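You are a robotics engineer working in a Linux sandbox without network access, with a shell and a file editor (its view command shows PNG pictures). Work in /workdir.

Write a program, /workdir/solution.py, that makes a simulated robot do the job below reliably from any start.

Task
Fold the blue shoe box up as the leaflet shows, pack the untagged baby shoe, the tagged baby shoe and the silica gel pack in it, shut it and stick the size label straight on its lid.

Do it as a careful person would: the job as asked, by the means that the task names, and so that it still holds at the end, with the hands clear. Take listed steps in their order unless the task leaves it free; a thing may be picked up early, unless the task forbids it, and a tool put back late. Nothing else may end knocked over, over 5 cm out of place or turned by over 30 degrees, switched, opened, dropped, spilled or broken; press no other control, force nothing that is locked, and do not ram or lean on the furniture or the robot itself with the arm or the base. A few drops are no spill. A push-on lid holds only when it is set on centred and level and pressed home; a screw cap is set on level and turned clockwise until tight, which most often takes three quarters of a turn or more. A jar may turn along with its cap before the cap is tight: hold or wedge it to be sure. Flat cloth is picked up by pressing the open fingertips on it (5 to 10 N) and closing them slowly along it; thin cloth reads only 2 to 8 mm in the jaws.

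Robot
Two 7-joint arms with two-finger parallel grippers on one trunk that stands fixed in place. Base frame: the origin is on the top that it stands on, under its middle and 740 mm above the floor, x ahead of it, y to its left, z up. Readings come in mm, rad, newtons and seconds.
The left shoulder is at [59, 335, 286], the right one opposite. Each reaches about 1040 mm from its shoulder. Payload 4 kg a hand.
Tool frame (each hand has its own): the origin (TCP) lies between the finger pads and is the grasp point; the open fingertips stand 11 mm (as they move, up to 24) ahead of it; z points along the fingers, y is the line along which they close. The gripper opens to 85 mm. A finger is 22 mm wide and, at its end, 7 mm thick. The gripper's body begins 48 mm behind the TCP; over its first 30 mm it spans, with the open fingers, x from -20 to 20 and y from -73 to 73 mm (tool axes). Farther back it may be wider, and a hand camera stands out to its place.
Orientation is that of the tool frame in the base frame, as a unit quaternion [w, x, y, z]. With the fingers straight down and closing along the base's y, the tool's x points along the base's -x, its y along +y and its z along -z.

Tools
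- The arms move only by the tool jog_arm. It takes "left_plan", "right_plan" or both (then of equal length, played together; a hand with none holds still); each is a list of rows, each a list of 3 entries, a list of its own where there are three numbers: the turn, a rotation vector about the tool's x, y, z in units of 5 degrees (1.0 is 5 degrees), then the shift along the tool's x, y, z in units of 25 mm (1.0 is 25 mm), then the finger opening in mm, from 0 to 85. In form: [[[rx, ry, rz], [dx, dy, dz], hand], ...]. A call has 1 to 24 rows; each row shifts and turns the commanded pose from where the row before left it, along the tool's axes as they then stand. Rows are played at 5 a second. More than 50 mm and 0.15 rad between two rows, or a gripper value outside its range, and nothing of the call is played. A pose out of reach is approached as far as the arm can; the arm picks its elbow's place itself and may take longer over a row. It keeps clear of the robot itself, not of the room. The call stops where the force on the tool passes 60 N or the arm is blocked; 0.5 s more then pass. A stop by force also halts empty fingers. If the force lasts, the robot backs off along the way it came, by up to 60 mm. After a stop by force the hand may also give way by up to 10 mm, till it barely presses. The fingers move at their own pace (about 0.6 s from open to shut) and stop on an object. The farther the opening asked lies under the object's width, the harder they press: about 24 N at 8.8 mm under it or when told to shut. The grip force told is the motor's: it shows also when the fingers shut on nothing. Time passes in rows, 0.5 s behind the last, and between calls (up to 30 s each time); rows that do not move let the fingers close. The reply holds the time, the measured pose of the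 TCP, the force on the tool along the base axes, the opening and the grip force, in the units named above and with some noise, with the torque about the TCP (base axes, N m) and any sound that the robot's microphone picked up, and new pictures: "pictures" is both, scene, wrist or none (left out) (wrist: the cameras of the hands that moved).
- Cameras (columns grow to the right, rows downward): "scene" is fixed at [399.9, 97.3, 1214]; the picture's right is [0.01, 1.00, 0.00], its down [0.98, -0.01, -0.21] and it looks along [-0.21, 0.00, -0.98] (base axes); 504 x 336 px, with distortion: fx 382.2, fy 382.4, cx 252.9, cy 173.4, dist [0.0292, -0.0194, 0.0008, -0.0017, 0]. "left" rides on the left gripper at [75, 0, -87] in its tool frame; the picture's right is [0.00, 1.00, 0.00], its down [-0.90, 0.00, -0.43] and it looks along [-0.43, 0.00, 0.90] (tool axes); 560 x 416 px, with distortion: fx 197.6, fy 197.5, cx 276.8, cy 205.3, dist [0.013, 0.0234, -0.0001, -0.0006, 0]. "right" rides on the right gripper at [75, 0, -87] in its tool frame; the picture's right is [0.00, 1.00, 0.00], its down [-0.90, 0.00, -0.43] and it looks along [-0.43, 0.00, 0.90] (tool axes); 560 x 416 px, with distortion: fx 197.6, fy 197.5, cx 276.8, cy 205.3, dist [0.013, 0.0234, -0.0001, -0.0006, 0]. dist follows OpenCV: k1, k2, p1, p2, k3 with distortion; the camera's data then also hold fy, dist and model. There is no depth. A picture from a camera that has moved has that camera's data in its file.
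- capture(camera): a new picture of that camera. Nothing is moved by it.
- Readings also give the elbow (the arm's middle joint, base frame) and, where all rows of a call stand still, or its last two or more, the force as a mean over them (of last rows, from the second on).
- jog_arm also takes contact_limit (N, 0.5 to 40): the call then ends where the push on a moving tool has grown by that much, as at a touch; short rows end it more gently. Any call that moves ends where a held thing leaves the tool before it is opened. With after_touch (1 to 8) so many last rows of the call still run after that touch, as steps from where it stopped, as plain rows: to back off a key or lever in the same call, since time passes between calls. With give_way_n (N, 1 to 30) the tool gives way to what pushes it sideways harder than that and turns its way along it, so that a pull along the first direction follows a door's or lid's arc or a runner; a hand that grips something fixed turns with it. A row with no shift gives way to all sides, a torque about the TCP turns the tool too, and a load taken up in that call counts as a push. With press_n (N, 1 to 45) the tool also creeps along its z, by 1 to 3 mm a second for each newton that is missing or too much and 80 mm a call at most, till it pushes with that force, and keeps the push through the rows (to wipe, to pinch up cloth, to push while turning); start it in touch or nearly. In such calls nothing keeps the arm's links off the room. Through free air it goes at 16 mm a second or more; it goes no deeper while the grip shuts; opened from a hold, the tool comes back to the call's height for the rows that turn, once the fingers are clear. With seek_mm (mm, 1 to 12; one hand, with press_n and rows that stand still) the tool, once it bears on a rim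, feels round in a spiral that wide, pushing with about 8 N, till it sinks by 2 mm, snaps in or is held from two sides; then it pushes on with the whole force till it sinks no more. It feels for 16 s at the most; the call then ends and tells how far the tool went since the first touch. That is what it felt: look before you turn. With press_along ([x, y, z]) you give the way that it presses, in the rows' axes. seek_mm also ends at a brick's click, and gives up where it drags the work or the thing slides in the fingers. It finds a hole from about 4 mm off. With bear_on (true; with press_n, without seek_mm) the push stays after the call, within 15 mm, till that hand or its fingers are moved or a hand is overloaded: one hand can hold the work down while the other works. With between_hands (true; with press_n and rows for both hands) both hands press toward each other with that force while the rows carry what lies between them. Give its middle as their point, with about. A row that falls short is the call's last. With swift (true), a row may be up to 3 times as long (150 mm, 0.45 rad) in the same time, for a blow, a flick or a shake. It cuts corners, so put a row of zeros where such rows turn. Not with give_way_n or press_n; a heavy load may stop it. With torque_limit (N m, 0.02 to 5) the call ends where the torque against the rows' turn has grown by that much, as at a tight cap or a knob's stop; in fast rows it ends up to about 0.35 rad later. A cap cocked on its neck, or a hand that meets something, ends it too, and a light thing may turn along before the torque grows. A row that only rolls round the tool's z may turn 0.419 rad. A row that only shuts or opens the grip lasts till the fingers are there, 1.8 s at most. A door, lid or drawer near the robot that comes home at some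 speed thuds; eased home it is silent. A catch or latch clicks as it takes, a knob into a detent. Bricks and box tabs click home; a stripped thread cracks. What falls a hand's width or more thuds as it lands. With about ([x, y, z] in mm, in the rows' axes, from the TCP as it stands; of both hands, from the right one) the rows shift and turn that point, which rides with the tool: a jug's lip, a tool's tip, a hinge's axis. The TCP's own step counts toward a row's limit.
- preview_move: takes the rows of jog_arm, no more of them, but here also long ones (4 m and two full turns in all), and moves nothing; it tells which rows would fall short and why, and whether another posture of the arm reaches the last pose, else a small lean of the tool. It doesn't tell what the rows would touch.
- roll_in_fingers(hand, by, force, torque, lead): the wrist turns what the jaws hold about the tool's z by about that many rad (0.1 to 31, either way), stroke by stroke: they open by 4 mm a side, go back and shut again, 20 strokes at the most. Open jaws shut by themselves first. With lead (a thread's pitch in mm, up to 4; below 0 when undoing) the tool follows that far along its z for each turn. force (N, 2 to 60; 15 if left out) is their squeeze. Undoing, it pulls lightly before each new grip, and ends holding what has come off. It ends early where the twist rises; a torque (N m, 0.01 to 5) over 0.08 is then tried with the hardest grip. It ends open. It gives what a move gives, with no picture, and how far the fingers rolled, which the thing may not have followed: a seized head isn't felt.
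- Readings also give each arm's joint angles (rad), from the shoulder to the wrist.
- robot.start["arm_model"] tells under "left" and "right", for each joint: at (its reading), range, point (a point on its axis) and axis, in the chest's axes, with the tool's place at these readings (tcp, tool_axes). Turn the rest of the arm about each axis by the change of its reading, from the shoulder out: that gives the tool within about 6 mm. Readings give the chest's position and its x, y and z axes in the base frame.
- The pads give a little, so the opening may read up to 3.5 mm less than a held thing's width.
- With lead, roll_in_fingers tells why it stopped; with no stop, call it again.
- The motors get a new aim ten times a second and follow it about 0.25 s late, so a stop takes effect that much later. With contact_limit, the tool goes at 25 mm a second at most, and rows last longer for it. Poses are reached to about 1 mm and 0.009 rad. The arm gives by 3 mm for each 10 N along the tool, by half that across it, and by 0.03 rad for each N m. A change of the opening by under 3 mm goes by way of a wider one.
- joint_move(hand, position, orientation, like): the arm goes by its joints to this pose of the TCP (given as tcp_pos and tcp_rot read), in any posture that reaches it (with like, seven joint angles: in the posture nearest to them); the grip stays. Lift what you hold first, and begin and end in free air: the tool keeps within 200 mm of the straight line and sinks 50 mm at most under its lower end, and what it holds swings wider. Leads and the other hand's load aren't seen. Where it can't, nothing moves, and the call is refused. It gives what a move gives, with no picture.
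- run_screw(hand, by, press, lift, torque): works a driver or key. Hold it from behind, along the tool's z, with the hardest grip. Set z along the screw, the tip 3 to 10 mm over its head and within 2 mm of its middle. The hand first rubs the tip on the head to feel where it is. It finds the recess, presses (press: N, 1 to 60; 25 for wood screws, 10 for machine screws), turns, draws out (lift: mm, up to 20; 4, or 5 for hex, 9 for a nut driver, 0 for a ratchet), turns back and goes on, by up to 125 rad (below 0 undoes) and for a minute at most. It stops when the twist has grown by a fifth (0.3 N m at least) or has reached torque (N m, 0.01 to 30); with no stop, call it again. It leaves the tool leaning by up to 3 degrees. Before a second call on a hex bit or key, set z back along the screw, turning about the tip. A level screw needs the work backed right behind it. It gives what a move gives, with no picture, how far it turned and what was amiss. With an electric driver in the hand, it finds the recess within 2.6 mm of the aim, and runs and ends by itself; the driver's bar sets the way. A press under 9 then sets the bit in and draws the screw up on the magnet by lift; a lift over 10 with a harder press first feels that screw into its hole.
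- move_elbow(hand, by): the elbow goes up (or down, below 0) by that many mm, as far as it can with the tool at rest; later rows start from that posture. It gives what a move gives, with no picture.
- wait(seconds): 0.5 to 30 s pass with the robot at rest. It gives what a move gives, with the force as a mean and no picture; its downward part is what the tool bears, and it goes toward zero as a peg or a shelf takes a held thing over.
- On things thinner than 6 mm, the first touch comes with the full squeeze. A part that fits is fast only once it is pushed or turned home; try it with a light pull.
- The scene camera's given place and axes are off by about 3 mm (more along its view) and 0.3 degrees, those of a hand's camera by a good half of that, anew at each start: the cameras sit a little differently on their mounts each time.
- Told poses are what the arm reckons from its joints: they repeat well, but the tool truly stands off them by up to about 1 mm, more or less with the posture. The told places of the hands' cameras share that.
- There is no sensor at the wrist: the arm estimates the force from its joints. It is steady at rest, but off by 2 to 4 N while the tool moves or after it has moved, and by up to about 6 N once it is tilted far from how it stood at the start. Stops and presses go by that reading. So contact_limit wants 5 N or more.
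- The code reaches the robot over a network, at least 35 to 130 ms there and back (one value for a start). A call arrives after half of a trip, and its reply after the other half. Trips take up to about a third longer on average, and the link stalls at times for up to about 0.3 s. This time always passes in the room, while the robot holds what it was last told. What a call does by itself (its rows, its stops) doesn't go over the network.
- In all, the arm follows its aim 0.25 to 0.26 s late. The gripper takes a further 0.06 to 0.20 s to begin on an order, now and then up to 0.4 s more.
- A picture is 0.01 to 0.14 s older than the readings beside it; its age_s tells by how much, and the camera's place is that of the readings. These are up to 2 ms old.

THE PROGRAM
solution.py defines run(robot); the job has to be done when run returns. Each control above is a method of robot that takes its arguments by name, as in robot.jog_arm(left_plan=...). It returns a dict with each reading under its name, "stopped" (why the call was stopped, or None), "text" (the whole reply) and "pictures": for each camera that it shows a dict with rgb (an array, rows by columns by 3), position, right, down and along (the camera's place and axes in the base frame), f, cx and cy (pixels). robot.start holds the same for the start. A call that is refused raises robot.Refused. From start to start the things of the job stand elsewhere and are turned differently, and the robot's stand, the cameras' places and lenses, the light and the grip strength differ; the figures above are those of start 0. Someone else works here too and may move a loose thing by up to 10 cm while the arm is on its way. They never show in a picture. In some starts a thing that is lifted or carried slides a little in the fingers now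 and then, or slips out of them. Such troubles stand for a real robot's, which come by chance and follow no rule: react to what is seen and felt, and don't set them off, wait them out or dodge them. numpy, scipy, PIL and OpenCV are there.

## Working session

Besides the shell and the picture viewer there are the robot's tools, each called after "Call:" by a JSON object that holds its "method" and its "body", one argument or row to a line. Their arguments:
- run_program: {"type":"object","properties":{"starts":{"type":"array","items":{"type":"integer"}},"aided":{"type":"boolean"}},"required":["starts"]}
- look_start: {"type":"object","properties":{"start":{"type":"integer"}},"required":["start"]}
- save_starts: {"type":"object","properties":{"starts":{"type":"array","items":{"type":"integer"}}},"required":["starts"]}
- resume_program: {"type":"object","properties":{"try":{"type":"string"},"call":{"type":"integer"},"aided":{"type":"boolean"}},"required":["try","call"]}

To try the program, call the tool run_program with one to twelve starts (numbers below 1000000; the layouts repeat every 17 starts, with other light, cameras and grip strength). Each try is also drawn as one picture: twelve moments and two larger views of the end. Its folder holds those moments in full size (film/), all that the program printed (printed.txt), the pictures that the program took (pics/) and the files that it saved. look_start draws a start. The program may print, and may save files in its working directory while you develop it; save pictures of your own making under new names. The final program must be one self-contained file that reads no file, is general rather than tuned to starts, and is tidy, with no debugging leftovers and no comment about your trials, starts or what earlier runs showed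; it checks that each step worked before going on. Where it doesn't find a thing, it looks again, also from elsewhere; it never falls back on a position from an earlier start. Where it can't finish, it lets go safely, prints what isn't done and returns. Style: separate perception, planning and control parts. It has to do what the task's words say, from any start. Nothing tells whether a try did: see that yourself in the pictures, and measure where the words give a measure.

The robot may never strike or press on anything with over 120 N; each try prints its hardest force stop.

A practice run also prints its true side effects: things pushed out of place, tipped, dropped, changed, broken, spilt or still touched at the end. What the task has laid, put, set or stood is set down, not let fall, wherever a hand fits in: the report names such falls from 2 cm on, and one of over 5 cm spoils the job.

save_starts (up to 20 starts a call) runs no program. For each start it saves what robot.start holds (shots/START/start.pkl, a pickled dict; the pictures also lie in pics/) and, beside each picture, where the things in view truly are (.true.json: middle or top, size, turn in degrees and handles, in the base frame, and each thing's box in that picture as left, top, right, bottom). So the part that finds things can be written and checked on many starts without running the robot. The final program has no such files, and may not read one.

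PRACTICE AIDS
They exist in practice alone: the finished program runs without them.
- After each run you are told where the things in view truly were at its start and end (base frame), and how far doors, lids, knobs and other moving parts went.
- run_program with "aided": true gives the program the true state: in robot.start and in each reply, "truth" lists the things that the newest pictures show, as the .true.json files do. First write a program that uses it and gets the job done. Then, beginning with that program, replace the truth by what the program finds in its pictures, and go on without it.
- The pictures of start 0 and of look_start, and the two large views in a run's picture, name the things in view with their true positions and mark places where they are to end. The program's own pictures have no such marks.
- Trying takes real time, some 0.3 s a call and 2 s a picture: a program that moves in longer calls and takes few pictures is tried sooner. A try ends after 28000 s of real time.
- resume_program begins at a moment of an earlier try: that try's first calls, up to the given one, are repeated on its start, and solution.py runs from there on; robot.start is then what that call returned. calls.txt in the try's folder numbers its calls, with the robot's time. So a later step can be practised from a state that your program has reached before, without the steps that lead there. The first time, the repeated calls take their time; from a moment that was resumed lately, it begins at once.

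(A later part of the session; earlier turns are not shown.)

```bash
cd /workdir; cat p/c2_scripts* p/c3_places*
```

```text
# ======================================================================================
# Planning: the moves that fold the box
#
# All are given in the box's frame, for a working hand on its +u side and a holding hand that comes
# from the other side; `on_side` mirrors them.
# ======================================================================================

OUT, IN = 0, 180                            # azimuths on the working hand's side
UPRIGHT = down(FRONT)
WALL_MIDDLE = 104.5                         # u of a finished side wall


def on_side(side, way):
    return way if side > 0 else way._replace(p=way.p * (-1, 1, 1), R=way.R * np.outer((-1, 1, 1), (1, -1, 1)))


class Script(NamedTuple):
    """Named runs of waypoints for the two hands, and the edge that the working hand lifts first."""
    work: dict
    hold: dict = {}
    edge: object = None

    def ways(self):
        """All waypoints of the working hand and of the holding hand."""
        return sum(self.work.values(), self.edge.ways() if self.edge else []), sum(self.hold.values(), [])


class Crease:
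    """Places measured outward from a crease; the jaws close across it.

    A flat panel is lifted by pushing the outer finger against its free edge and swinging it up by
    friction. It springs back part of the way, which leaves room for the finger to run under it.
    """

    def __init__(self, point, azimuth, length, camera):
        self.point, self.azimuth, self.length, self.R = vec(*point, 0), azimuth, length, down(camera)
        self.out = spin(azimuth)[:, 0]
        self.outer = 1 if self.R[:, 1] @ self.out > 0 else -1

    def finger(self, out, z, tilt, width=55, which=1, **pace):
        """The tip of the outer finger (which = 1) or the inner one (-1) at this place."""
        return tips_at(self.point + self.out * out + (0, 0, z), lean(self.azimuth, tilt) @ self.R, width,
                       which * self.outer, **pace)

    def jaws(self, out, z, width, tilt=0, **pace):
        return tcp_at(self.point + self.out * out + (0, 0, z), lean(self.azimuth, tilt) @ self.R, width, **pace)

    def above(self):
        return self.finger(self.length + 9, 120, 6)

    def at_edge(self, out, z, level, **pace):
        """The deeper the outer finger reaches, the more the hand leans, so that the inner one clears the card."""
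        return self.finger(out, z, 5 - 1.5 * level, **pace)

    def beside(self, level=0):
        return [self.at_edge(self.length + 9, 15, level), self.at_edge(self.length + 9, level, level, step=6)]

    def against(self, out, level):
        return self.at_edge(out, level, level, step=5)

    def arc(self, edge, squeeze, level=0):
        """Swing up the edge that was felt at `edge`, pressed in by `squeeze`."""
        angles = (1.5, 3.5, 6, 10, 15, 21, 28, 35, 42, 50, 58)[:11 if self.length > 76 else 10]
        radii = self.length - np.interp(angles, [0, 12, 40, 70], [squeeze, squeeze + 1.5, squeeze + 1.5, 5])
        ways = [self.at_edge(edge - self.length + radius * cos(angle), radius * sin(angle) + level + 0.7, level)
                for angle, radius in zip(angles, radii)]
        off, angle = self.length + 16, angles[-1] - 5
        return ways + [self.finger(off * cos(angle), off * sin(angle), 10), self.finger(self.length + 9, 45, 20)]

    def ramp(self):
        """Run the outer finger under the lifted panel and stand it up between the jaws."""
        scale = self.length / 75
        return [self.finger(self.length + 1, 6, 20, step=20), self.finger(self.length - 11, 7, 20),
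                self.finger(43.5 * scale, 25 * scale, 20, step=12), self.finger(23.5 * scale, 38 * scale, 15, step=15),
                self.finger(9.5, 42 * scale, 5)]

    def ways(self):
        return [self.above()] + self.beside() + self.arc(self.length, 5)


def tip_corner(R):
    """How far the lowest corner of the shut fingertips lies under their middle."""
    return 11 * abs(R[2, 0]) + 7 * abs(R[2, 1])


def pressing(point, R, depth=3):
    """Shut fingertips that come down on the flat card, and leave it again."""
    over, near = tips_at((*point, 110), R, 0), tips_at((*point, 14), R, 0)
    return {'start': [over], 'press': [near, tips_at((*point, -depth), R, 0, step=6)],
            'leave': [near.paced(8), over]}


def wall_grip(z, width, v=-5, **pace):
    return tcp_at((min(WALL_MIDDLE, 109.8 - width / 2), v, z), UPRIGHT, width, **pace)


def front_wall_script():
    """The wall is folded far over and held there, so that it springs back to about upright."""
    wall = Crease((80, -66.5), FRONT, 75, OUT)

    def over(angle):
        return wall.finger(60 * cos(angle) + 1.5 * sin(angle), 1.5 + 60 * sin(angle) - 1.5 * cos(angle), 0)

    return Script({'fold': [wall.finger(83, 45, 20), *wall.ramp(), wall.finger(-10, 58, 0, step=15),
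                            *map(over, (110, 120, 130, 136, 142, 148, 154))],
                   'leave': [*map(over, (140, 125, 110, 95)), wall.jaws(0, 64, 40, rows=2), wall.jaws(0, 125, 40)]},
                  pressing((-22, 20), lean(IN, 15) @ lean(BACK, 6) @ UPRIGHT, depth=5),
                  Crease((45, -66.5), FRONT, 75, OUT))


def back_wall_script():
    """The wall is raised by its ear, which the hand then keeps to hold the box."""
    ear = Crease((105, 97), OUT, 63, BACK)

    def held(wall, fold, rise=0):
        turn = lean(FRONT, wall) @ lean(OUT, 90 - fold)
        return tips_at(vec(105, 66.5, 1.5 + rise) + turn @ (0, 6, 36), turn @ lean(BACK, 50) @ down(BACK), 0)

    loose = held(88, 55, 3).opened(24)
    return Script({'pinch': [*ear.ramp(), ear.jaws(0, 56, 20, rows=2), held(0, 90).opened(20, 1), held(0, 90).opened(0)],
                   'raise': [*(held(wall, 90) for wall in (3, 7, 12, 18, 25, 33, 41, 48)),
                             *map(held, (55, 62, 68, 74, 79, 85, 90), (85, 78, 71, 64, 58, 55, 55))],
                   'bear': [held(90, 55, -9).paced(4)],
                   'leave': [held(88, 55, 3).paced(4), *(held(88, fold, 3) for fold in (75, 100, 80, 60)),
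                             loose, loose.drawn_back(110), tips_at((200, -20, 130), lean(OUT, 15) @ UPRIGHT, 0)]},
                  pressing((-50, 28), lean(FRONT, 15) @ UPRIGHT), ear)


def ears_script(back_ear_out):
    """Both ears of a side are pushed far in, so that they stay across the end of the floor."""
    def tips(u, v, z, out, forward, **pace):
        return tips_at((u, v, z), lean(FRONT, forward) @ lean(OUT, out) @ UPRIGHT, 0, **pace)

    def behind_ear(angle, z=16, radius=42, gap=15):
        return tips(105 + radius * cos(angle) + gap * sin(angle), -67.5 + radius * sin(angle) - gap * cos(angle), z,
                    25, -8 * max(0, angle - 60) / 90)

    def astride(u, v, width, z=46, **pace):
        """The jaws astride the front wall, the outer finger at (u, v)."""
        return Crease((u, 0), FRONT, 0, OUT).finger(-v, z, 0, width, **pace)

    if back_ear_out:
        behind = [(200, 0, 110, 30, 0), (195, 45, 40, 47, 0), (195, 92, 24, 47, 0), (158, 90, 22, 47, 0),
                  (157, 70, 22, 47, 0), (155, 50, 22, 47, 0), (148, 32, 22, 45, 8), (132, 20, 24, 35, 14),
                  (112, 16, 28, 25, 18), (90, 20, 32, 20, 22)]
    else:
        behind = [(190, 5, 110, 15, 20), (170, 38, 26, 15, 20), (150, 30, 24, 15, 20), (132, 20, 24, 15, 20),
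                  (112, 16, 28, 15, 20), (90, 20, 32, 15, 22)]
    return Script({
        'start': [tips(*behind[0])],
        'back': [*(tips(*place) for place in behind[1:]), tips(74, 32, 36, 15, 24), tips(66, 44, 38, 15, 25),
                 tips(65, 47, 38, 15, 25, rows=5), tips(80, 15, 45, 15, 22), tips(90, 0, 95, 15, 15),
                 tips(170, -70, 120, 20, 0), behind_ear(-40, 110, 50, 30)],
        'front': [behind_ear(-40, 16, 50, 30), *map(behind_ear, (*range(-30, 121, 15), 105, 90, 75, 60)),
                  behind_ear(60, 100, gap=28), astride(165, -84, 58, 110)],
        'squeeze': [astride(165, -84, 58), astride(108, -84, 58, step=12), astride(106, -68.5, 45, rows=2),
                    astride(72, -68.5, 45, step=12), astride(72, -68.5, 30), astride(72, -68.5, 16, rows=4)],
        'leave': [astride(72, -68.5, 30), astride(72, -68.5, 45, rows=2), astride(104, -68.5, 45, step=12),
                  astride(130, -78, 54, step=12), astride(134, -78, 54, 120)]})


def side_wall_script():
    """The side panel is raised by its inner wall, which is then rolled in over the ears and squeezed flat."""
    inner, middle = Crease((186.5, -5), OUT, 79, FRONT), Crease((0, -5), OUT, 0, FRONT)

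    def carried(angle, width=0, **pace):
        tilt, grip = 10 * (angle - 20) / 68, 56 - 3 * (angle - 20) / 68
        return middle.jaws(108 + 81.8 * cos(angle + 1) - grip * sin(tilt), 1.5 + 81.8 * sin(angle + 1) + grip * cos(tilt),
                           width, -tilt, **pace)

    def pushing(u, z, tilt, width, **pace):
        return middle.finger(u, z, tilt, width, which=-1, **pace)

    return Script({
        'pinch': [inner.finger(80, 6, 20, step=20), inner.finger(67, 7, 20), inner.finger(45, 30, 20, step=12),
                  inner.finger(22, 52, 15, step=15), inner.finger(3, 62, 5), carried(20, 20, rows=2), carried(20, rows=3)],
        'raise': [*map(carried, (28, 36, 45, 54, 63, 72, 80, 86, 89, 89, 89))],
        'let go': [carried(89, 40, rows=2), inner.jaws(-60, 135, 60), inner.jaws(-30, 130, 60), inner.jaws(0, 120, 60),
                   inner.jaws(10, 175, 60), inner.jaws(70, 170, 0, 15)],
        'tip in': [pushing(235, 95, 15, 0), pushing(175, 95, 15, 0, step=20), pushing(135, 105, 15, 0, step=15),
                   pushing(105, 110, 12, 0, step=15), pushing(84, 104, 8, 0, step=12), pushing(70, 92, 0, 0, step=12),
                   pushing(66, 82, -8, 0, rows=3)],
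        'straddle': [*(pushing(66, 82, -8, width) for width in range(6, 73, 6)), pushing(66, 80, 0, 72),
                     pushing(66, 78, 8, 72)],
        'roll': [pushing(*place) for place in ((66, 78, 12, 62), (66, 77, 12, 53), (66, 76, 12, 45), (66, 72, 10, 44),
                                               (66, 66, 8, 44), (67, 60, 6, 43))],
        'flatten': [pushing(*place) for place in ((69, 54, 4, 41), (72, 48, 2, 38), (76, 43, 0, 34), (80, 39, 0, 30),
                                                  (85, 36, 0, 25), (90, 34, 0, 20), (95, 33, 0, 15))]},
        edge=Crease((186.5, 20), OUT, 79, FRONT))


def latch_press(width, depth):
    """With the jaws set to this width, press the wall's top down with the palm, and come up again."""
    return [wall_grip(36, 13.5, rows=2), wall_grip(36, width, rows=3), wall_grip(depth, width, step=8),
            wall_grip(depth, width, rows=2), wall_grip(36, width, rows=2)]


LID_CREASE = vec(0, 66.5 + 75.5 * cos(85), 1.5 + 75.5 * sin(85))     # with the back wall at 85 degrees
LID_OPEN = -5                               # the lid's lean toward the front, from the vertical


def flap_script():
    """The lid's flap is pinched at its corner and folded far over."""
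    def held(fold, width=0, **pace):
        turn = lean(FRONT, LID_OPEN + fold)
        corner = LID_CREASE + lean(FRONT, LID_OPEN) @ (0, 0, 129) + turn @ (60, 0, 36)
        return tips_at(corner, turn @ lean(OUT, 45) @ down(OUT), 0, **pace)._replace(width=width)

    def wall(z, width, **pace):
        return tips_at((-WALL_MIDDLE, -25 - (z - 45) * 0.36, z), lean(FRONT, 20) @ UPRIGHT, width, **pace)

    return Script({'start': [held(0, 50).drawn_back(90)], 'pinch': [held(0, 50, step=20), held(0, rows=3)],
                   'fold': [*map(held, (*range(8, 105, 8), *[108] * 6))],
                   'leave': [*map(held, (96, 84, 72, 60)), held(58, 30, rows=3), held(58, 30).drawn_back(80)]},
                  {'start': [wall(120, 30)], 'pinch': [wall(45, 30, step=20), wall(45, 0, rows=3)],
                   'leave': [wall(45, 30, rows=3), wall(120, 30)]})


def wing_script():
    """A wing is folded in and carries the lid forward until it dips inside the side wall."""
    def held(lid, fold, width=0, **pace):
        tip = lean(FRONT, lid)
        turn = tip @ spin(-fold)
        return tips_at(LID_CREASE + tip @ (97, 0, 0) + turn @ (54, 0, 72), turn @ lean(OUT, 22) @ down(OUT), 0,
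                       **pace)._replace(width=width)

    loose = held(40, 92, 20, rows=3)
    aside = loose.drawn_back(55).shifted((70, 0, 30))
    return Script({'start': [held(LID_OPEN, 0, 40).drawn_back(70)],
                   'pinch': [held(LID_OPEN, 0, 40, step=20), held(LID_OPEN, 0, rows=4)],
                   'fold': [held(LID_OPEN, fold) for fold in (*range(7, 92, 7), 97, 97)],
                   'lower': [held(lid, np.interp(lid, [30, 42], [96, 92])) for lid in (3, 10, 17, 24, 30, 35, 40)],
                   'leave': [loose, loose.drawn_back(45), aside._replace(R=lean(FRONT, 40) @ spin(-92) @ lean(OUT, 5) @ down(OUT))],
                   'away': [tips_at((230, -90, 220), lean(FRONT, 20) @ UPRIGHT, 85)]})


def lid_script():
    """One finger on the lid and one on the flap fold the flap under; the lid is lowered so and pushed shut."""
    def astride(lid, fold, width=None, tilt=None, **pace):
        crease = Crease((20, 0), BACK, 0, OUT)
        _, v, z = LID_CREASE + lean(FRONT, lid) @ (0, 1.5, 129 - 47)
        return crease.finger(v, z, 90 - lid - fold / 2 if tilt is None else -tilt,
                             94 * cos(fold / 2) + 3 * sin(fold / 2) if width is None else width, **pace)

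    def on_lid(z, **pace):
        return tips_at((0, -45, z), UPRIGHT, 85, **pace)

    return Script({'start': [tips_at((170, -40, 290), lean(FRONT, 10) @ down(-20), 85), astride(41, 57, 85).drawn_back(70)],
                   'take': [astride(41, 57, 85).drawn_back(1, step=15)],
                   'fold': [*(astride(42, fold) for fold in (62, 68, 75, 82, 90)),
                            *(astride(44, fold) for fold in (98, 106, 113, 120, 125, 125))],
                   'lower': [astride(lid, 125) for lid in (48, 52, 55, 58, 61)],
                   'push': [astride(62, 0, 60, 28, rows=2), astride(64, 0, 75, 24, rows=2), astride(66, 0, 85, 20, rows=2),
                            *(astride(lid, 0, 85, 16) for lid in (70, 75, 80, 84, 88, 90, 92, 92))],
                   'leave': [astride(90, 0, 85, 16).drawn_back(60), on_lid(140)],
                   'press': [on_lid(84), on_lid(72, step=4), on_lid(72, rows=8), on_lid(100, step=10), on_lid(160)]})

# ======================================================================================
# Planning: where the box stands for each stretch of the job
# ======================================================================================

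def hand_on(frame, side):
    return 'left' if side * sin(frame.yaw) > 0 else 'right'


def short(wanted, margin):
    return max(0., wanted - margin)


def arm_margin(hand, p, R):
    """How well an arm reaches all these poses, the last joint's range included."""
    return min(reach_margin(hand, p, R).min(), 2 * (172 - np.abs(arm_posture(hand, p, R)[2]).max()))


def awkwardness(hand, ways, solids, clear=12):
    """A cost for waypoints near the limits of the arm or near solids."""
    return short(25, arm_margin(hand, *stacked(ways))) + 3 * short(clear, solids.clearance(*hand_cloud(ways)))


class Stretch:
    """What some scripts need of the box's place: reach, room, and the table under the points they press on."""

    def __init__(self, side, scripts, states, feet):
        self.side, self.feet = side, vec(*((u * side, v, 0) for u, v in feet))
        ways = {1: [], -1: []}
        for worker, script in scripts:
            for own, run in zip((1, -1), script.ways()):
                ways[own * worker] += [on_side(worker, way) for way in (in_rows(run[0], run) if run else [])]
        self.poses = {own: stacked(run) for own, run in ways.items()}
        self.hands = thinned(*hand_cloud(ways[1] + ways[-1]))
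        self.box = box_cloud(states)

    def margins(self, frame, room):
        """Weight, wanted margin and actual margin of each need, the cheapest to reckon first."""
        yield 2, 30, room.clutter.inside(frame.place(self.feet)).min()
        for own, (p, R) in self.poses.items():
            yield 1, 25, arm_margin(hand_on(frame, own), frame.place(p), spin(frame.yaw) @ R)
        box = frame.place(self.box)
        yield 3, 20, min(room.clearance(box), STAND.clearance(box[box[:, 2] > 10]))
        yield 3, 15, (room + STAND).clearance(frame.place(self.hands[0]), self.hands[1])


def first_stretch(side):
    return Stretch(side, [(side, front_wall_script()), (-side, back_wall_script()), (side, ears_script(True)),
                          (side, side_wall_script())],
                   [{'front': 86, 'back': angle} for angle in (0, 8, 16, 25, 40, 60, 85)],
                   [(-22, 10), (WALL_MIDDLE, -5), (-180, 90), (250, 35)])


def second_stretch(side):
    holding = Script({'hold': [wall_grip(z, 30, 0) for z in (55, 130)]})
    return Stretch(side, [(side, ears_script(False)), (side, side_wall_script()), (-side, holding)],
                   [{**WALLS_UP, **side_folded(-side)}], [(WALL_MIDDLE, -5), (-WALL_MIDDLE, -5), (250, 35)])


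def last_stretch(side):
    inside = Script({'in': [tips_at((u, 0, 40), down(OUT), 22) for u in (-70, 70)]})
    return Stretch(side, [(side, lid_script()), (-side, flap_script()), (side, wing_script()), (-side, wing_script()),
                          (side, inside), (-side, inside)], [OPEN_BOX], [(108, -40), (-108, -40)])


def slide_path(start, goal, cloud, room):
    """The frames along the roomiest of a few ways to slide the box, and how much room it lacks."""
    def frames(corners):
        path = []
        for one, two in zip(corners, corners[1:]):
            steps = math.ceil(one.distance(two) / 20)
            path += [one.toward(two, (i + 1) / steps) for i in range(steps)]
        return path

    wanted = min(15, room.clearance(start.place(cloud)) - 2)
    best = (math.inf, None)
    for corners in ((start, goal), (start, goal._replace(yaw=start.yaw), goal), (start, start._replace(x=goal.x), goal),
                    (start, start._replace(y=goal.y), goal), (start, start._replace(yaw=goal.yaw), goal)):
        path = frames(corners)
        lack = short(wanted, min((room.clearance(frame.place(cloud)) for frame in path), default=wanted))
        best = min(best, (lack, path), key=lambda entry: entry[0])
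        if lack == 0:
            break
    return best


def choose_place(stretches, box, folds, room):
    """One of the stretches, and the frames through which the box is slid to a place that suits it."""
    cloud = box_cloud([folds])
    places = [box] + [Frame(x, y, wrap(10 * round(box.yaw / 10) + turn)) for x in range(250, 640, 15)
                      for y in range(-400, 401, 25) for turn in range(-60, 61, 10)]
    best = (math.inf, None, None)
    for place in sorted(places, key=box.distance):
        effort = box.distance(place) / 25 + 10 * (place is not box)
        for stretch in stretches:
            cost, least = effort, math.inf
            for weight, wanted, margin in stretch.margins(place, room) if cost < best[0] else ():
                cost, least = cost + weight * short(wanted, margin), min(least, margin)
                if cost >= best[0] or least < -25:
                    break
            if cost < best[0] and least >= -25:
                lack, path = slide_path(box, place, cloud, room)
                if lack < 12:
                    best = min(best, (cost + 3 * lack, stretch, path), key=lambda entry: entry[0])
    if best[1] is None:
        raise Trouble('there is no place where both arms can work on the box')
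    return best[1:]


def pushers(path, room):
    """For each hand, the waypoints (box's frame) with which the flat blank is best pressed and slid along a path."""
    choices = {}
    for side in (1, -1):
        hand, ranked = hand_on(path[0], side), []
        for (u, v), camera, tilt in itertools.product(((140, 10), (90, 20), (30, 20), (70, 105), (60, 200)),
                                                      (FRONT, OUT, BACK), (0, 15, -15, 28, -28)):
            R = lean(FRONT, tilt) @ down(camera)
            press = {name: [on_side(side, way) for way in run] for name, run in pressing((u, v), R, 3 - tip_corner(R)).items()}
            low = [frame.way(press['press'][-1]) for frame in path]
            ways = low + [frame.way(press['start'][0]) for frame in (path[0], path[-1])]
            cost = (140 - u) / 20 + abs(tilt) / 3 + abs(camera - FRONT) / 60 + awkwardness(hand, ways, room + STAND, 15) \
                + short(25, room.clutter.inside(stacked(low)[0]).min())
            ranked.append((cost, press))
        choices[hand] = sorted(ranked, key=lambda choice: choice[0])[:15]

    def cost(pair):
        gap = gap_between({hand: [path[0].way(press['press'][-1])] for hand, (_, press) in zip(choices, pair)})
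        return pair[0][0] + pair[1][0] + 3 * short(25, gap)

    return dict(zip(choices, (press for _, press in min(itertools.product(*choices.values()), key=cost))))
```

```bash
cd /workdir; cat p/c4_handling* p/d1_arms*
```

```text
# ======================================================================================
# Planning: looking, packing and labelling
# ======================================================================================

# x, y, z and camera azimuth of the left hand; the right hand's places are their mirror images
LOOKOUTS = ((300, 330, 420, 0), (330, 560, 330, 40), (520, 330, 350, 130), (120, 650, 330, -60), (420, 170, 330, 100))
PARKED = LOOKOUTS[1]


def lookout(hand, place):
    x, y, z, camera = place
    return on_hand(hand, tcp_at((x, y, z), down(camera), 85))


def on_hand(hand, way):
    """The left hand's waypoint, mirrored for the right hand."""
    return way if hand == 'left' else way._replace(p=way.p * (1, -1, 1), R=way.R * np.outer((1, -1, 1), (1, -1, 1)))


def viewpoint(point, distance, solids, now, rolls):
    """One of the hands in `now`, and a waypoint from which its camera sees the point at this distance."""
    choices = []
    for hand, camera, (azimuth, tilt) in itertools.product(
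            now, range(0, 360, 45), [(0, 0), *itertools.product(range(0, 360, 45), (15, 30))]):
        way = tips_at(point, lean(azimuth, tilt) @ down(camera), 85).drawn_back(distance)
        effort = norm(way.p - now[hand].p) / 42 + abs(arm_posture(hand, way.p, way.R)[2] - rolls[hand]) / 8
        choices.append((tilt + effort + awkwardness(hand, [way], solids, 30), hand, way))
    return min(choices, key=lambda choice: choice[0])[1:]


class Grasp(NamedTuple):
    """How a hand takes a thing (its own frame) and where it puts it down (the box's frame)."""
    cost: float
    hand: str
    open: Way
    shut: Way
    loose: Way
    slot: Frame

    def above(self):
        return self.open.drawn_back(110)

    def take(self):
        return [self.open.drawn_back(45), self.open.paced(10), self.shut._replace(rows=4)]

    def over_slot(self, height, **pace):
        """The shut hand in the box's frame, with the thing this high over the table."""
        return self.slot.way(self.shut.shifted((0, 0, height), **pace))

    def leave(self, level):
        loose = self.slot.way(self.loose.shifted((0, 0, level)))
        return [loose._replace(rows=3), loose.drawn_back(45, step=15), loose.drawn_back(45).shifted((0, 0, 80))]


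def grasp_choices(name, toes, row):
    """Effort, waypoints (open, shut, loose) and slot of each grasp, for shoes whose toes point to side `toes`.

    A shoe is pinched by that side of its collar which will face the middle of the box, and lies in
    the front or the back row (-1, +1). The gel pack lies ahead of the toes.
    """
    for tilt in (0, 15, -15, 30, -30):
        if name == GEL:
            for camera, turn in itertools.product(range(0, 360, 90), (0, 180)):
                R, width = lean(camera, tilt) @ down(camera), 40 if camera % 180 else 30
                slot = Frame(toes * (69 if width == 40 else 72), -2, turn - camera)
                if tilt * cos(turn) * toes <= 0:
                    yield (abs(tilt) + 8 * (width == 30),
                           [tips_at((0, 0, 9 + 6 * sin(abs(tilt))), R, width + play) for play in (22, -6, 8)], slot)
        else:
            for camera in (FRONT, BACK):
                z = 36 if tilt else 32
                point, R = (16 * toes * row, -29.5 - (52 - z) * sin(tilt) / cos(tilt), z), lean(BACK, tilt) @ down(camera)
                yield abs(tilt), [tips_at(point, R, width) for width in (22, 0, 18)], Frame(-22 * toes, 27.2 * row, -90 * toes)


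def choose_grasp(name, frame, toes, row, box, around):
    """The handiest grasp of a thing that stands at `frame` amid the solids `around`."""
    walls, choices = box_solids(box, OPEN_BOX) + STAND, []
    for hand, (effort, ways, slot) in itertools.product(HANDS, grasp_choices(name, toes, row)):
        grasp = Grasp(effort, hand, *ways, slot)
        at_thing = [frame.way(way) for way in (grasp.above(), *grasp.take())]
        at_box = [box.way(way) for way in (grasp.over_slot(105), *grasp.leave(4))]
        choices.append(grasp._replace(cost=effort + awkwardness(hand, at_thing, around) + awkwardness(hand, at_box, walls, 0)))
    return min(choices, key=lambda grasp: grasp.cost)


def choose_packing(things, box, around):
    """The side that the toes point to, and each thing's row."""
    def cost(choice):
        return sum(choose_grasp(name, things[name], choice[0], row, box, around(name)).cost for name, row in choice[1].items())

    return min(((toes, {UNTAGGED: row, TAGGED: -row, GEL: 0}) for toes in (1, -1) for row in (1, -1)), key=cost)


def load_spheres(name, shut):
    """Spheres round a thing that is held by the waypoint `shut`, in the tool's frame."""
    middles, radius = (vec((0, 0, 12)), 24) if name == GEL else (vec(*((0, y, 30) for y in (-40, 0, 40))), 31)
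    return (middles - shut.p) @ shut.R, np.full(len(middles), radius)


def carry(hand, start, roll, goal, box, solids, load):
    """Rows that carry a thing low to the box, round its standing lid if need be."""
    choices = [route(hand, start, roll, goal, solids, load)]
    for side in (1, -1):
        gate = goal._replace(p=box.place((250 * side, -15, goal.p[2])))
        cost, path = route(hand, start, roll, gate, solids, load)
        choices.append((cost + 6 + short(10, reach_margin(hand, gate.p, gate.R)), path + straight(gate, goal.paced(35))))
    return min(choices, key=lambda choice: choice[0])[1]


LID_TOP = 76
LABEL_GRIP = 13                             # the label is held this far inside its free edge
LABEL_OVERHANG = 23                         # this much of it stands out over the feeder
FREE_LENGTH = LABEL_SIZE[1] - LABEL_GRIP


class LabelHold(NamedTuple):
    """A hand that pinches the label's free edge, leaning away from it. Waypoints are in the label's frame."""
    hand: str
    camera: int
    tilt: int

    def lower_finger(self, out, z, width=0, **pace):
        """The lower fingertip this far outside the label's free edge."""
        R = lean(FRONT, self.tilt) @ down(self.camera)
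        return tips_at((0, -LABEL_SIZE[1] / 2 - out, z), R, width, -1 if R[2, 1] > 0 else 1, **pace)

    def above(self):
        return self.lower_finger(45, 135, 32)

    def take(self):
        """The lower finger comes up under the free edge and bends it up until it lies on the pad."""
        slope = 90 - self.tilt

        def under(angle, width, rows=2):
            return self.lower_finger(LABEL_OVERHANG * (cos(angle) - 1) - LABEL_GRIP * cos(slope),
                                     LABEL_HEIGHT + LABEL_OVERHANG * sin(angle) - LABEL_GRIP * sin(slope), width, rows=rows)

        low = under(-14, 32)
        return [low.shifted((0, -32, 0)), low.paced(8), under(0, 32), under(slope / 3, 26), under(slope * 2 / 3, 18),
                under(slope - 5, 10), under(slope - 5, 0, rows=4)]

    def peeled(self, z):
        return self.lower_finger(-LABEL_GRIP - 4 - min(12, (z - 92) * 0.6), z, step=4)

    def over_lid(self, height=82):
        return self.lower_finger(-LABEL_GRIP - 12, LID_TOP + height)

    def lay(self):
        """The label is swung down about its far edge."""
        return [self.lower_finger(FREE_LENGTH * cos(angle) - LABEL_SIZE[1], LID_TOP + FREE_LENGTH * sin(angle), step=4)
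                for angle in (*range(100 - self.tilt, 12, -10), 9)]

    def leave(self):
        return [self.lay()[-1].opened(6), *(self.lower_finger(out, LID_TOP + 9, 6, step=2) for out in (-3, 8, 20)),
                self.lower_finger(60, LID_TOP + 60, 8, step=15)]

    def load(self):
        """Spheres round the held label, in the tool's frame."""
        middles = vec(*itertools.product((-34, 0, 34), (0,), fingertip(0) + vec(5, 35, 65)))
        return middles, np.full(len(middles), 24)


def choose_label_hold(label, box, around, taken=None):
    """How the label is taken off the feeder (unless it has been), how it is held over the lid, and its place there."""
    choices = []
    for hand, camera in [taken[:2]] if taken else itertools.product(HANDS, (0, 180)):
        def best(holds, ways):
            return min(((effort + awkwardness(hand, [frame.way(way) for way in ways(hold)], around), hold, frame)
                        for effort, hold, frame in holds), key=lambda choice: choice[0])

        taking = best([(45 - tilt, LabelHold(hand, camera, tilt), label) for tilt in (45, 35, 25)],
                      lambda hold: (hold.above(), *hold.take(), hold.peeled(150)))
        laying = best([((55 - tilt) / 2 + turn / 12, LabelHold(hand, camera, tilt), box.frame(Frame(20, 0, turn)))
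                       for tilt in (55, 45, 35) for turn in (0, 180)],
                      lambda hold: (hold.over_lid(), *hold.lay(), hold.leave()[-1]))
        choices.append((taking[0] + laying[0], taking[1], laying[1], box.inverse().frame(laying[2])))
    return min(choices, key=lambda choice: choice[0])[1:]


class Dabbing(NamedTuple):
    """The other hand's shut fingers pin the label's far half down and then press it on all over."""
    R: np.ndarray

    def over(self, x, y, height, **pace):
        return tips_at((x, y, LID_TOP + tip_corner(self.R) + height), self.R, 0, **pace)

    def above(self):
        return self.over(0, 45, 20).drawn_back(150)

    def pin(self):
        return [self.over(0, 25, 17), self.over(0, 25, -4, step=6)]

    def dabs(self):
        spots = [(x, y) for row, y in enumerate((36, 12, -12, -36)) for x in (39, 13, -13, -39)[::(-1) ** row]]
        return [self.over(0, 25, 8, step=6), *(way for spot in spots for way in (
            self.over(*spot, 8), self.over(*spot, -4, step=6), self.over(*spot, -4), self.over(*spot, 8, step=6))), self.above()]


def choose_dabbing(hold, frame, around):
    hand = other(hold.hand)
    solids = sum((arm_solids(hold.hand, frame.way(way)) for way in (hold.over_lid(), *hold.lay()[::2])), around)
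    choices = []
    for camera, (azimuth, tilt) in itertools.product(range(0, 360, 30), [(0, 0), *itertools.product(range(0, 360, 30), (12, 25))]):
        dabbing = Dabbing(lean(azimuth, tilt) @ down(camera))
        ways = [frame.way(way) for way in (dabbing.above(), dabbing.over(0, 25, 40))]
        cost = 3 * short(45, solids.clearance(*arm_cloud(hand, ways))) + short(25, arm_margin(
            hand, *stacked(ways + [frame.way(dabbing.over(x, y, 0)) for x in (-39, 39) for y in (-36, 36)])))
        choices.append((cost + tilt / 3 + abs(wrap(camera - BACK)) / 20, dabbing))
    return min(choices, key=lambda choice: choice[0])[1]

# ======================================================================================
# Control
# ======================================================================================

class Arms:
    """Plays waypoints on the robot and keeps track of what each hand was last told."""

    def __init__(self, robot):
        self.robot = robot
        self.reading = robot.start
        self.clicks = 0
        self.told = {hand: self.measured(hand, min(85., self.width(hand))) for hand in HANDS}

    def measured(self, hand, width=None):
        w, x, y, z = self.reading[hand + '_tcp_rot']
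        return Way(vec(*self.reading[hand + '_tcp_pos']), Rotation.from_quat([x, y, z, w]).as_matrix(),
                   self.told[hand].width if width is None else width)

    def width(self, hand):
        return self.reading[hand + '_width']

    def force(self, hand):
        return vec(*self.reading[hand + '_ft_force'])

    def lag(self, hand):
        """How far the hand is pushed off the place it was told."""
        return self.measured(hand).p - self.told[hand].p

    def roll(self, hand):
        """The last joint's angle, in the sense of arm_posture."""
        return math.degrees(self.reading[hand + '_joint angles'][6]) * (-1 if hand == 'left' else 1)

    def wait(self, seconds):
        self._note(self.robot.wait(seconds=seconds))

    def picture(self, camera):
        return self.robot.capture(camera=camera)['pictures'][camera]

    def move(self, frame, plans, touch=None, carrying=False):
        """Move the hands through waypoints given in a frame. Tells whether a touch ended the move."""
        return self.play({hand: in_rows(self.told[hand], [frame.way(way) for way in ways])
                          for hand, ways in plans.items()}, touch, carrying)

    def play(self, paths, touch=None, carrying=False):
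        """Play waypoints that lie one row apart; the shorter path waits at its end."""
        for attempt in range(8):
            length = max(map(len, paths.values()))
            paths = {hand: path + path[-1:] * (length - len(path)) for hand, path in paths.items()}
            for first in range(0, length, 24):
                self._jog({hand: path[first:first + 24] for hand, path in paths.items()}, touch)
                stopped, text = self.reading['stopped'], self.reading['text']
                if stopped or 'out of reach' in text:
                    break
            else:
                return False
            self._after_stop(paths)
            let_go = re.search(r'stopped in row (\d+).*held thing left', text)
            if let_go and carrying:
                raise Slipped('the thing slipped out of the fingers')
            if let_go:
                row = first + max(0, int(let_go.group(1)) - 2)
            elif 'out of reach' in text:
                row = min(first + 24, length) - 1
                if any(norm(self.told[hand].p - path[row].p) > 20 for hand, path in paths.items()):
                    raise OutOfReach('a pose was out of reach')
                if attempt and row == length - 1:
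                    return False
            elif touch is None:
                raise Trouble('a hand was blocked')
            else:
                return True
            paths = {hand: straight(self.told[hand], path[row]) + path[row + 1:] for hand, path in paths.items()}
        raise Trouble('a move was stopped again and again')

    def unwind(self, hand, goal):
        """Rise, and go to a pose in free air by the joints, so that the arm stands elbow up again."""
        self._jog({hand: straight(self.told[hand], self.told[hand].shifted((0, 0, max(1, goal.p[2] - self.told[hand].p[2]))))})
        x, y, z, w = Rotation.from_matrix(goal.R).as_quat()
        reach = goal.p - SHOULDER[hand]
        heading = math.atan2(reach[1], reach[0]) * (-1 if hand == 'left' else 1)
        self._note(self.robot.joint_move(hand=hand, position=goal.p.tolist(), orientation=[w, x, y, z],
                                         like=[heading, 0.2, 0, 1.6, 0, 1.3, 0]))
        self.told[hand] = self.measured(hand)

    def _note(self, reading):
        self.reading = reading
        self.clicks += reading['text'].count('click')

    def _jog(self, paths, touch=None):
        call = {} if touch is None else {'contact_limit': touch}
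        for hand, path in paths.items():
            rows = []
            for way in path:
                last = self.told[hand]
                turn = Rotation.from_matrix(last.R.T @ way.R).as_rotvec(degrees=True)
                rows.append([(turn / 5).tolist(), (last.R.T @ (way.p - last.p) / 25).tolist(), float(way.width)])
                self.told[hand] = way
            call[hand + '_plan'] = rows
        self._note(self.robot.jog_arm(**call))

    def _after_stop(self, moved):
        """A stop leaves both hands told to stay where they are; a hand that held on is told again."""
        stopped = self.reading['stopped']
        idle = {hand: self.told[hand] for hand in HANDS if hand not in moved}
        for hand in HANDS if stopped else moved:
            self.told[hand] = self.measured(hand)
        for hand, way in idle.items():
            if norm(way.p - self.told[hand].p) > 2.5:
                self._jog({hand: straight(self.told[hand], way.paced(8))[:24]})
                if self.reading['stopped']:
                    self.told = {each: self.measured(each) for each in HANDS}
```

```bash
cd /workdir; cat p/d2_cell* p/d3_crew*
```

```text
SURE = 0.85                                 # the score from which a close view is believed
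CREASE_PLAY = {name: 5 if 'ear' in name[0] else 3 for name in PANELS if name != 'floor'}


class Cell:
    """The robot at its table: what it knows of the things there, how it finds them and how it gets about."""

    def __init__(self, robot):
        self.arms = Arms(robot)
        self.eyes = Eyes(self.arms)
        self.box, self.folds = None, {}
        self.things = {}                    # the frames of those that are still on the table
        self.packed = {}                    # the frames, in the box's frame, of those that lie in it
        self.loads = {}                     # spheres (tool frame) round what a hand carries
        self.table = None

    def room(self, but=None):
        return sum((thing_solids(name, frame) for name, frame in self.things.items() if name != but), Solids(clutter=self.table))

    def around(self, but=None):
        """Everything that stands on the table."""
        return self.room(but) + STAND + (box_solids(self.box, self.folds) if self.box else Solids())

    def path_to(self, hand, goal, mind_other=True):
        told = self.arms.told
        solids = self.around() + TABLE_TOP + (arm_solids(other(hand), told[other(hand)]) if mind_other else Solids())
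        return route(hand, told[hand], self.arms.roll(hand), goal, solids, self.loads.get(hand))[1]

    def travel(self, goals):
        """Take the hands through free air to these waypoints; arms that have wound themselves up begin afresh."""
        try:
            self._travel(goals)
        except OutOfReach:
            for hand in goals:
                self.arms.unwind(hand, lookout(hand, PARKED))
            self._travel(goals)

    def _travel(self, goals):
        """The hands go together where they cannot meet."""
        told = self.arms.told
        if len(goals) == 2:
            paths = {hand: self.path_to(hand, goal, mind_other=False) for hand, goal in goals.items()}
            if gap_between(paths) > min(40, *(gap_between({hand: [ways[hand]] for hand in HANDS}) - 2 for ways in (told, goals))):
                self.arms.play(paths)
                return
        for hand in sorted(goals, key=lambda hand: -gap_between({hand: [goals[hand]], other(hand): [told[other(hand)]]})):
            self.arms.play({hand: self.path_to(hand, goals[hand])}, carrying=hand in self.loads)

    def travel_alone(self, hand, goal):
        """Take one hand there, and the other one out of its way."""
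        self.travel({hand: goal, other(hand): lookout(other(hand), PARKED)})

    def view_from(self, place):
        self.travel({hand: lookout(hand, place) for hand in HANDS})
        return self.eyes.views((*HANDS, 'scene'))

    def close_view(self, point, distance=130):
        hand, way = viewpoint(point, distance, self.around(), self.arms.told, {hand: self.arms.roll(hand) for hand in HANDS})
        self.travel_alone(hand, way)
        return self.eyes.view(hand)

    def view_box(self):
        """Bring both hands to where they see the box from its two ends."""
        goals = {}
        for side in (1, -1):
            hand = hand_on(self.box, side)
            goals.update([viewpoint(self.box.place((160 * side, -30, 0)), 230, self.around(), {hand: self.arms.told[hand]},
                                    {hand: self.arms.roll(hand)})])
        self.travel(goals)

    def shapes(self, but=None):
        """Convex pieces that cover the things found so far."""
        frames = {**self.things, **{name: self.box.frame(slot) for name, slot in self.packed.items()}}
        pieces = [piece for name, frame in frames.items() if name != but for piece in thing_shape(name, frame)]
        for hand, (middles, radii) in self.loads.items():
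            way = self.arms.measured(hand)
            pieces += [capsule(middle, middle, radius + 8) for middle, radius in zip(middles @ way.R.T + way.p, radii)]
        return pieces

    def survey(self, first_pictures):
        """Find the blank, the things and the table, and calibrate the hands' cameras on the blank."""
        views = [self.eyes.view(camera, picture) for camera, picture in first_pictures.items()]
        for count, place in enumerate(LOOKOUTS):
            views += self.view_from(place)
            self.eyes.balance(views)
            blank = find_blank(views) if count else None
            if blank:
                break
        else:
            raise Trouble('the flat box was not found')
        self.box = blank.frame
        blank = box_model({}).placed(self.box)[0][1]
        self.table = TableMap(views, blank)
        self.view_box()
        views += self.eyes.views(HANDS)
        self.eyes.balance(views)
        self.box = fit(views, box_model({}), self.box, calibrate=(*HANDS, 'scene')).frame
        for name in (UNTAGGED, TAGGED, GEL, LABEL):
            self.search(name, views)
        self.table = TableMap(views, blank + self.shapes())

    def candidates(self, name, views, hints=()):
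        found = find_thing(name, [view.without(self.shapes(but=name)) for view in views], hints)
        return [(each.frame, score) for each, score in found
                if score > (0.2 if self.table.inside(each.frame.origin) > -40 else SURE)]

    def recognise(self, name, view, hint):
        """Note the thing's frame if the view surely shows it near the hint."""
        for frame, score in self.candidates(name, [view], [hint]):
            if score > SURE and norm(frame.origin - hint.origin) < 130:
                turned = name == GEL and abs(wrap(frame.yaw - hint.yaw)) > 90
                self.things[name] = frame.frame(Frame(0, 0, 180 * turned))
                return True
        return False

    def search(self, name, views=()):
        """Look closely where the thing was last seen or where the views suggest it, then from elsewhere."""
        views, hints = list(views), [self.things[name]] if name in self.things else []
        for place in (*LOOKOUTS, None):
            hints += [frame for frame, _ in (self.candidates(name, views)[:2] if views else ())]
            for _ in range(3):
                if hints:
                    hint = hints.pop(0)
                    close = self.close_view(hint.origin + (0, 0, LABEL_HEIGHT if name == LABEL else 25))
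                    if self.recognise(name, close, hint):
                        return
                    hints[:0] = [frame for frame, score in self.candidates(name, [close])[:1]
                                 if score > 0.5 and norm(frame.origin - hint.origin) > 25]
            if place is not None:
                views, hints = views[-6:] + self.view_from(place), []
        raise Trouble(f'the {name} was not found')

    def look_at_box(self, doubts=None, cameras=HANDS, slack=8):
        """Measure the box's frame, thought to be off by `slack` at most, and its creases.

        `doubts` lists the angles that some creases may have. Returns the angles of all creases.
        """
        doubts = doubts or {}
        views = [view.without(self.shapes()) for view in self.eyes.views(cameras)]
        for crease, angles in doubts.items():
            self.folds[crease] = likeliest_fold(views, self.box, self.folds, crease, angles)
        model = box_model(self.folds, CREASE_PLAY)
        found = locate(views, model, [self.box], slack) if slack > 8 else fit(views, model, self.box, slack=slack)
        if found.quality < 0.55:
            views += [view.without(self.shapes()) for view in self.eyes.views({*HANDS, 'scene'} - set(cameras))]
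            seeds = [self.box.frame(Frame(*shift)) for shift in itertools.product((-70, 0, 70), (-70, 0, 70), (-15, 0, 15))]
            found = max(fit(views, model, self.box, slack=slack), locate(views, model, seeds, 24),
                        key=lambda each: each.quality * each.support)
        if found.quality < 0.4:
            raise Trouble('the box was lost from sight')
        self.box = found.frame
        self.folds.update({crease: found.details[crease] for crease in doubts})
        return found.details

    def look_at_label(self, hand, frame, hold):
        """How the label has shifted in the fingers, which hold it over this frame."""
        way = self.arms.measured(hand)
        model = held_label_model(frame.local(way.p + way.R[:, 2] * fingertip(0)), 90 - hold.tilt, LABEL_GRIP)
        views = self.eyes.views((other(hand), 'scene'))
        starts = [Model(model.parts, {**model.details, 'yaw': (yaw, 10), 'y': (y, 6)}) for yaw in (0, -14, 14) for y in (0, 7)]
        found = max((fit(views, start, frame, slack=0.01) for start in starts), key=lambda each: each.quality)
        if found.quality < 0.35:
            raise Slipped('the label is not in the fingers')
        return Frame(*(found.details[name] for name in ('x', 'y', 'yaw')))

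    def let_go(self, hands=HANDS):
        """Open the fingers a little and take the hands back along them."""
        for hand in hands:
            self.loads.pop(hand, None)
            way = self.arms.measured(hand, min(85., self.arms.width(hand) + 18))
            if way.p[2] < 280:
                back = way.drawn_back(60, step=15)
                try:
                    self.arms.move(BASE, {hand: [way.opened(way.width), back, back.shifted((0, 0, 60), step=20)]}, touch=20)
                except Trouble:
                    continue


class Crew:
    """The two hands at a script: the one on the given side of the box works, the other one holds."""

    def __init__(self, cell, side, script):
        self.cell, self.arms, self.side, self.script = cell, cell.arms, side, script
        self.worker, self.holder = hand_on(cell.box, side), hand_on(cell.box, -side)

    def approach(self, work=None, hold=None):
        """Travel to these waypoints."""
        self.cell.travel({hand: self.cell.box.way(on_side(self.side, way))
                          for hand, way in ((self.worker, work), (self.holder, hold)) if way is not None})

    def move(self, ways, hand=None, **how):
        return self.arms.move(self.cell.box, {hand or self.worker: [on_side(self.side, way) for way in ways]}, **how)

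    def work(self, *names, **how):
        return self.move([way for name in names for way in self.script.work[name]], **how)

    def hold(self, *names):
        self.move([way for name in names for way in self.script.hold[name]], self.holder)

    def expect_card(self, what, hand=None, limits=(1.8, 6.5)):
        if not limits[0] < self.arms.width(hand or self.worker) < limits[1]:
            raise Trouble(f'{what} is not between the fingers')

    def lift_edge(self):
        """Feel for the panel's free edge, press against it and swing it up."""
        edge, box = self.script.edge, self.cell.box
        out = spin(box.yaw) @ (edge.out * (self.side, 1, 1))
        spot = box.place((edge.point + edge.out * edge.length) * (self.side, 1, 1))
        level = -4 if self.cell.table.inside(spot) < -30 else -0.7
        for squeeze in (5.2, 6.8, 8.4):
            told = edge.length - 7
            self.move(edge.beside(level) + [edge.against(told, level)])
            for _ in range(4):
                felt = told + self.arms.lag(self.worker) @ out
                if felt - told > squeeze - 0.8:
                    break
                told = felt - squeeze - 0.5
                self.move([edge.against(told, level)])
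            arc = edge.arc(felt, felt - told, level)
            self.move(arc[:6])
            if norm(self.arms.lag(self.worker)) > 2.5:
                self.move(arc[6:])
                return
            self.move([edge.finger(edge.length + 9, 25, 6)])
        raise Trouble('the edge of a panel could not be lifted')
```

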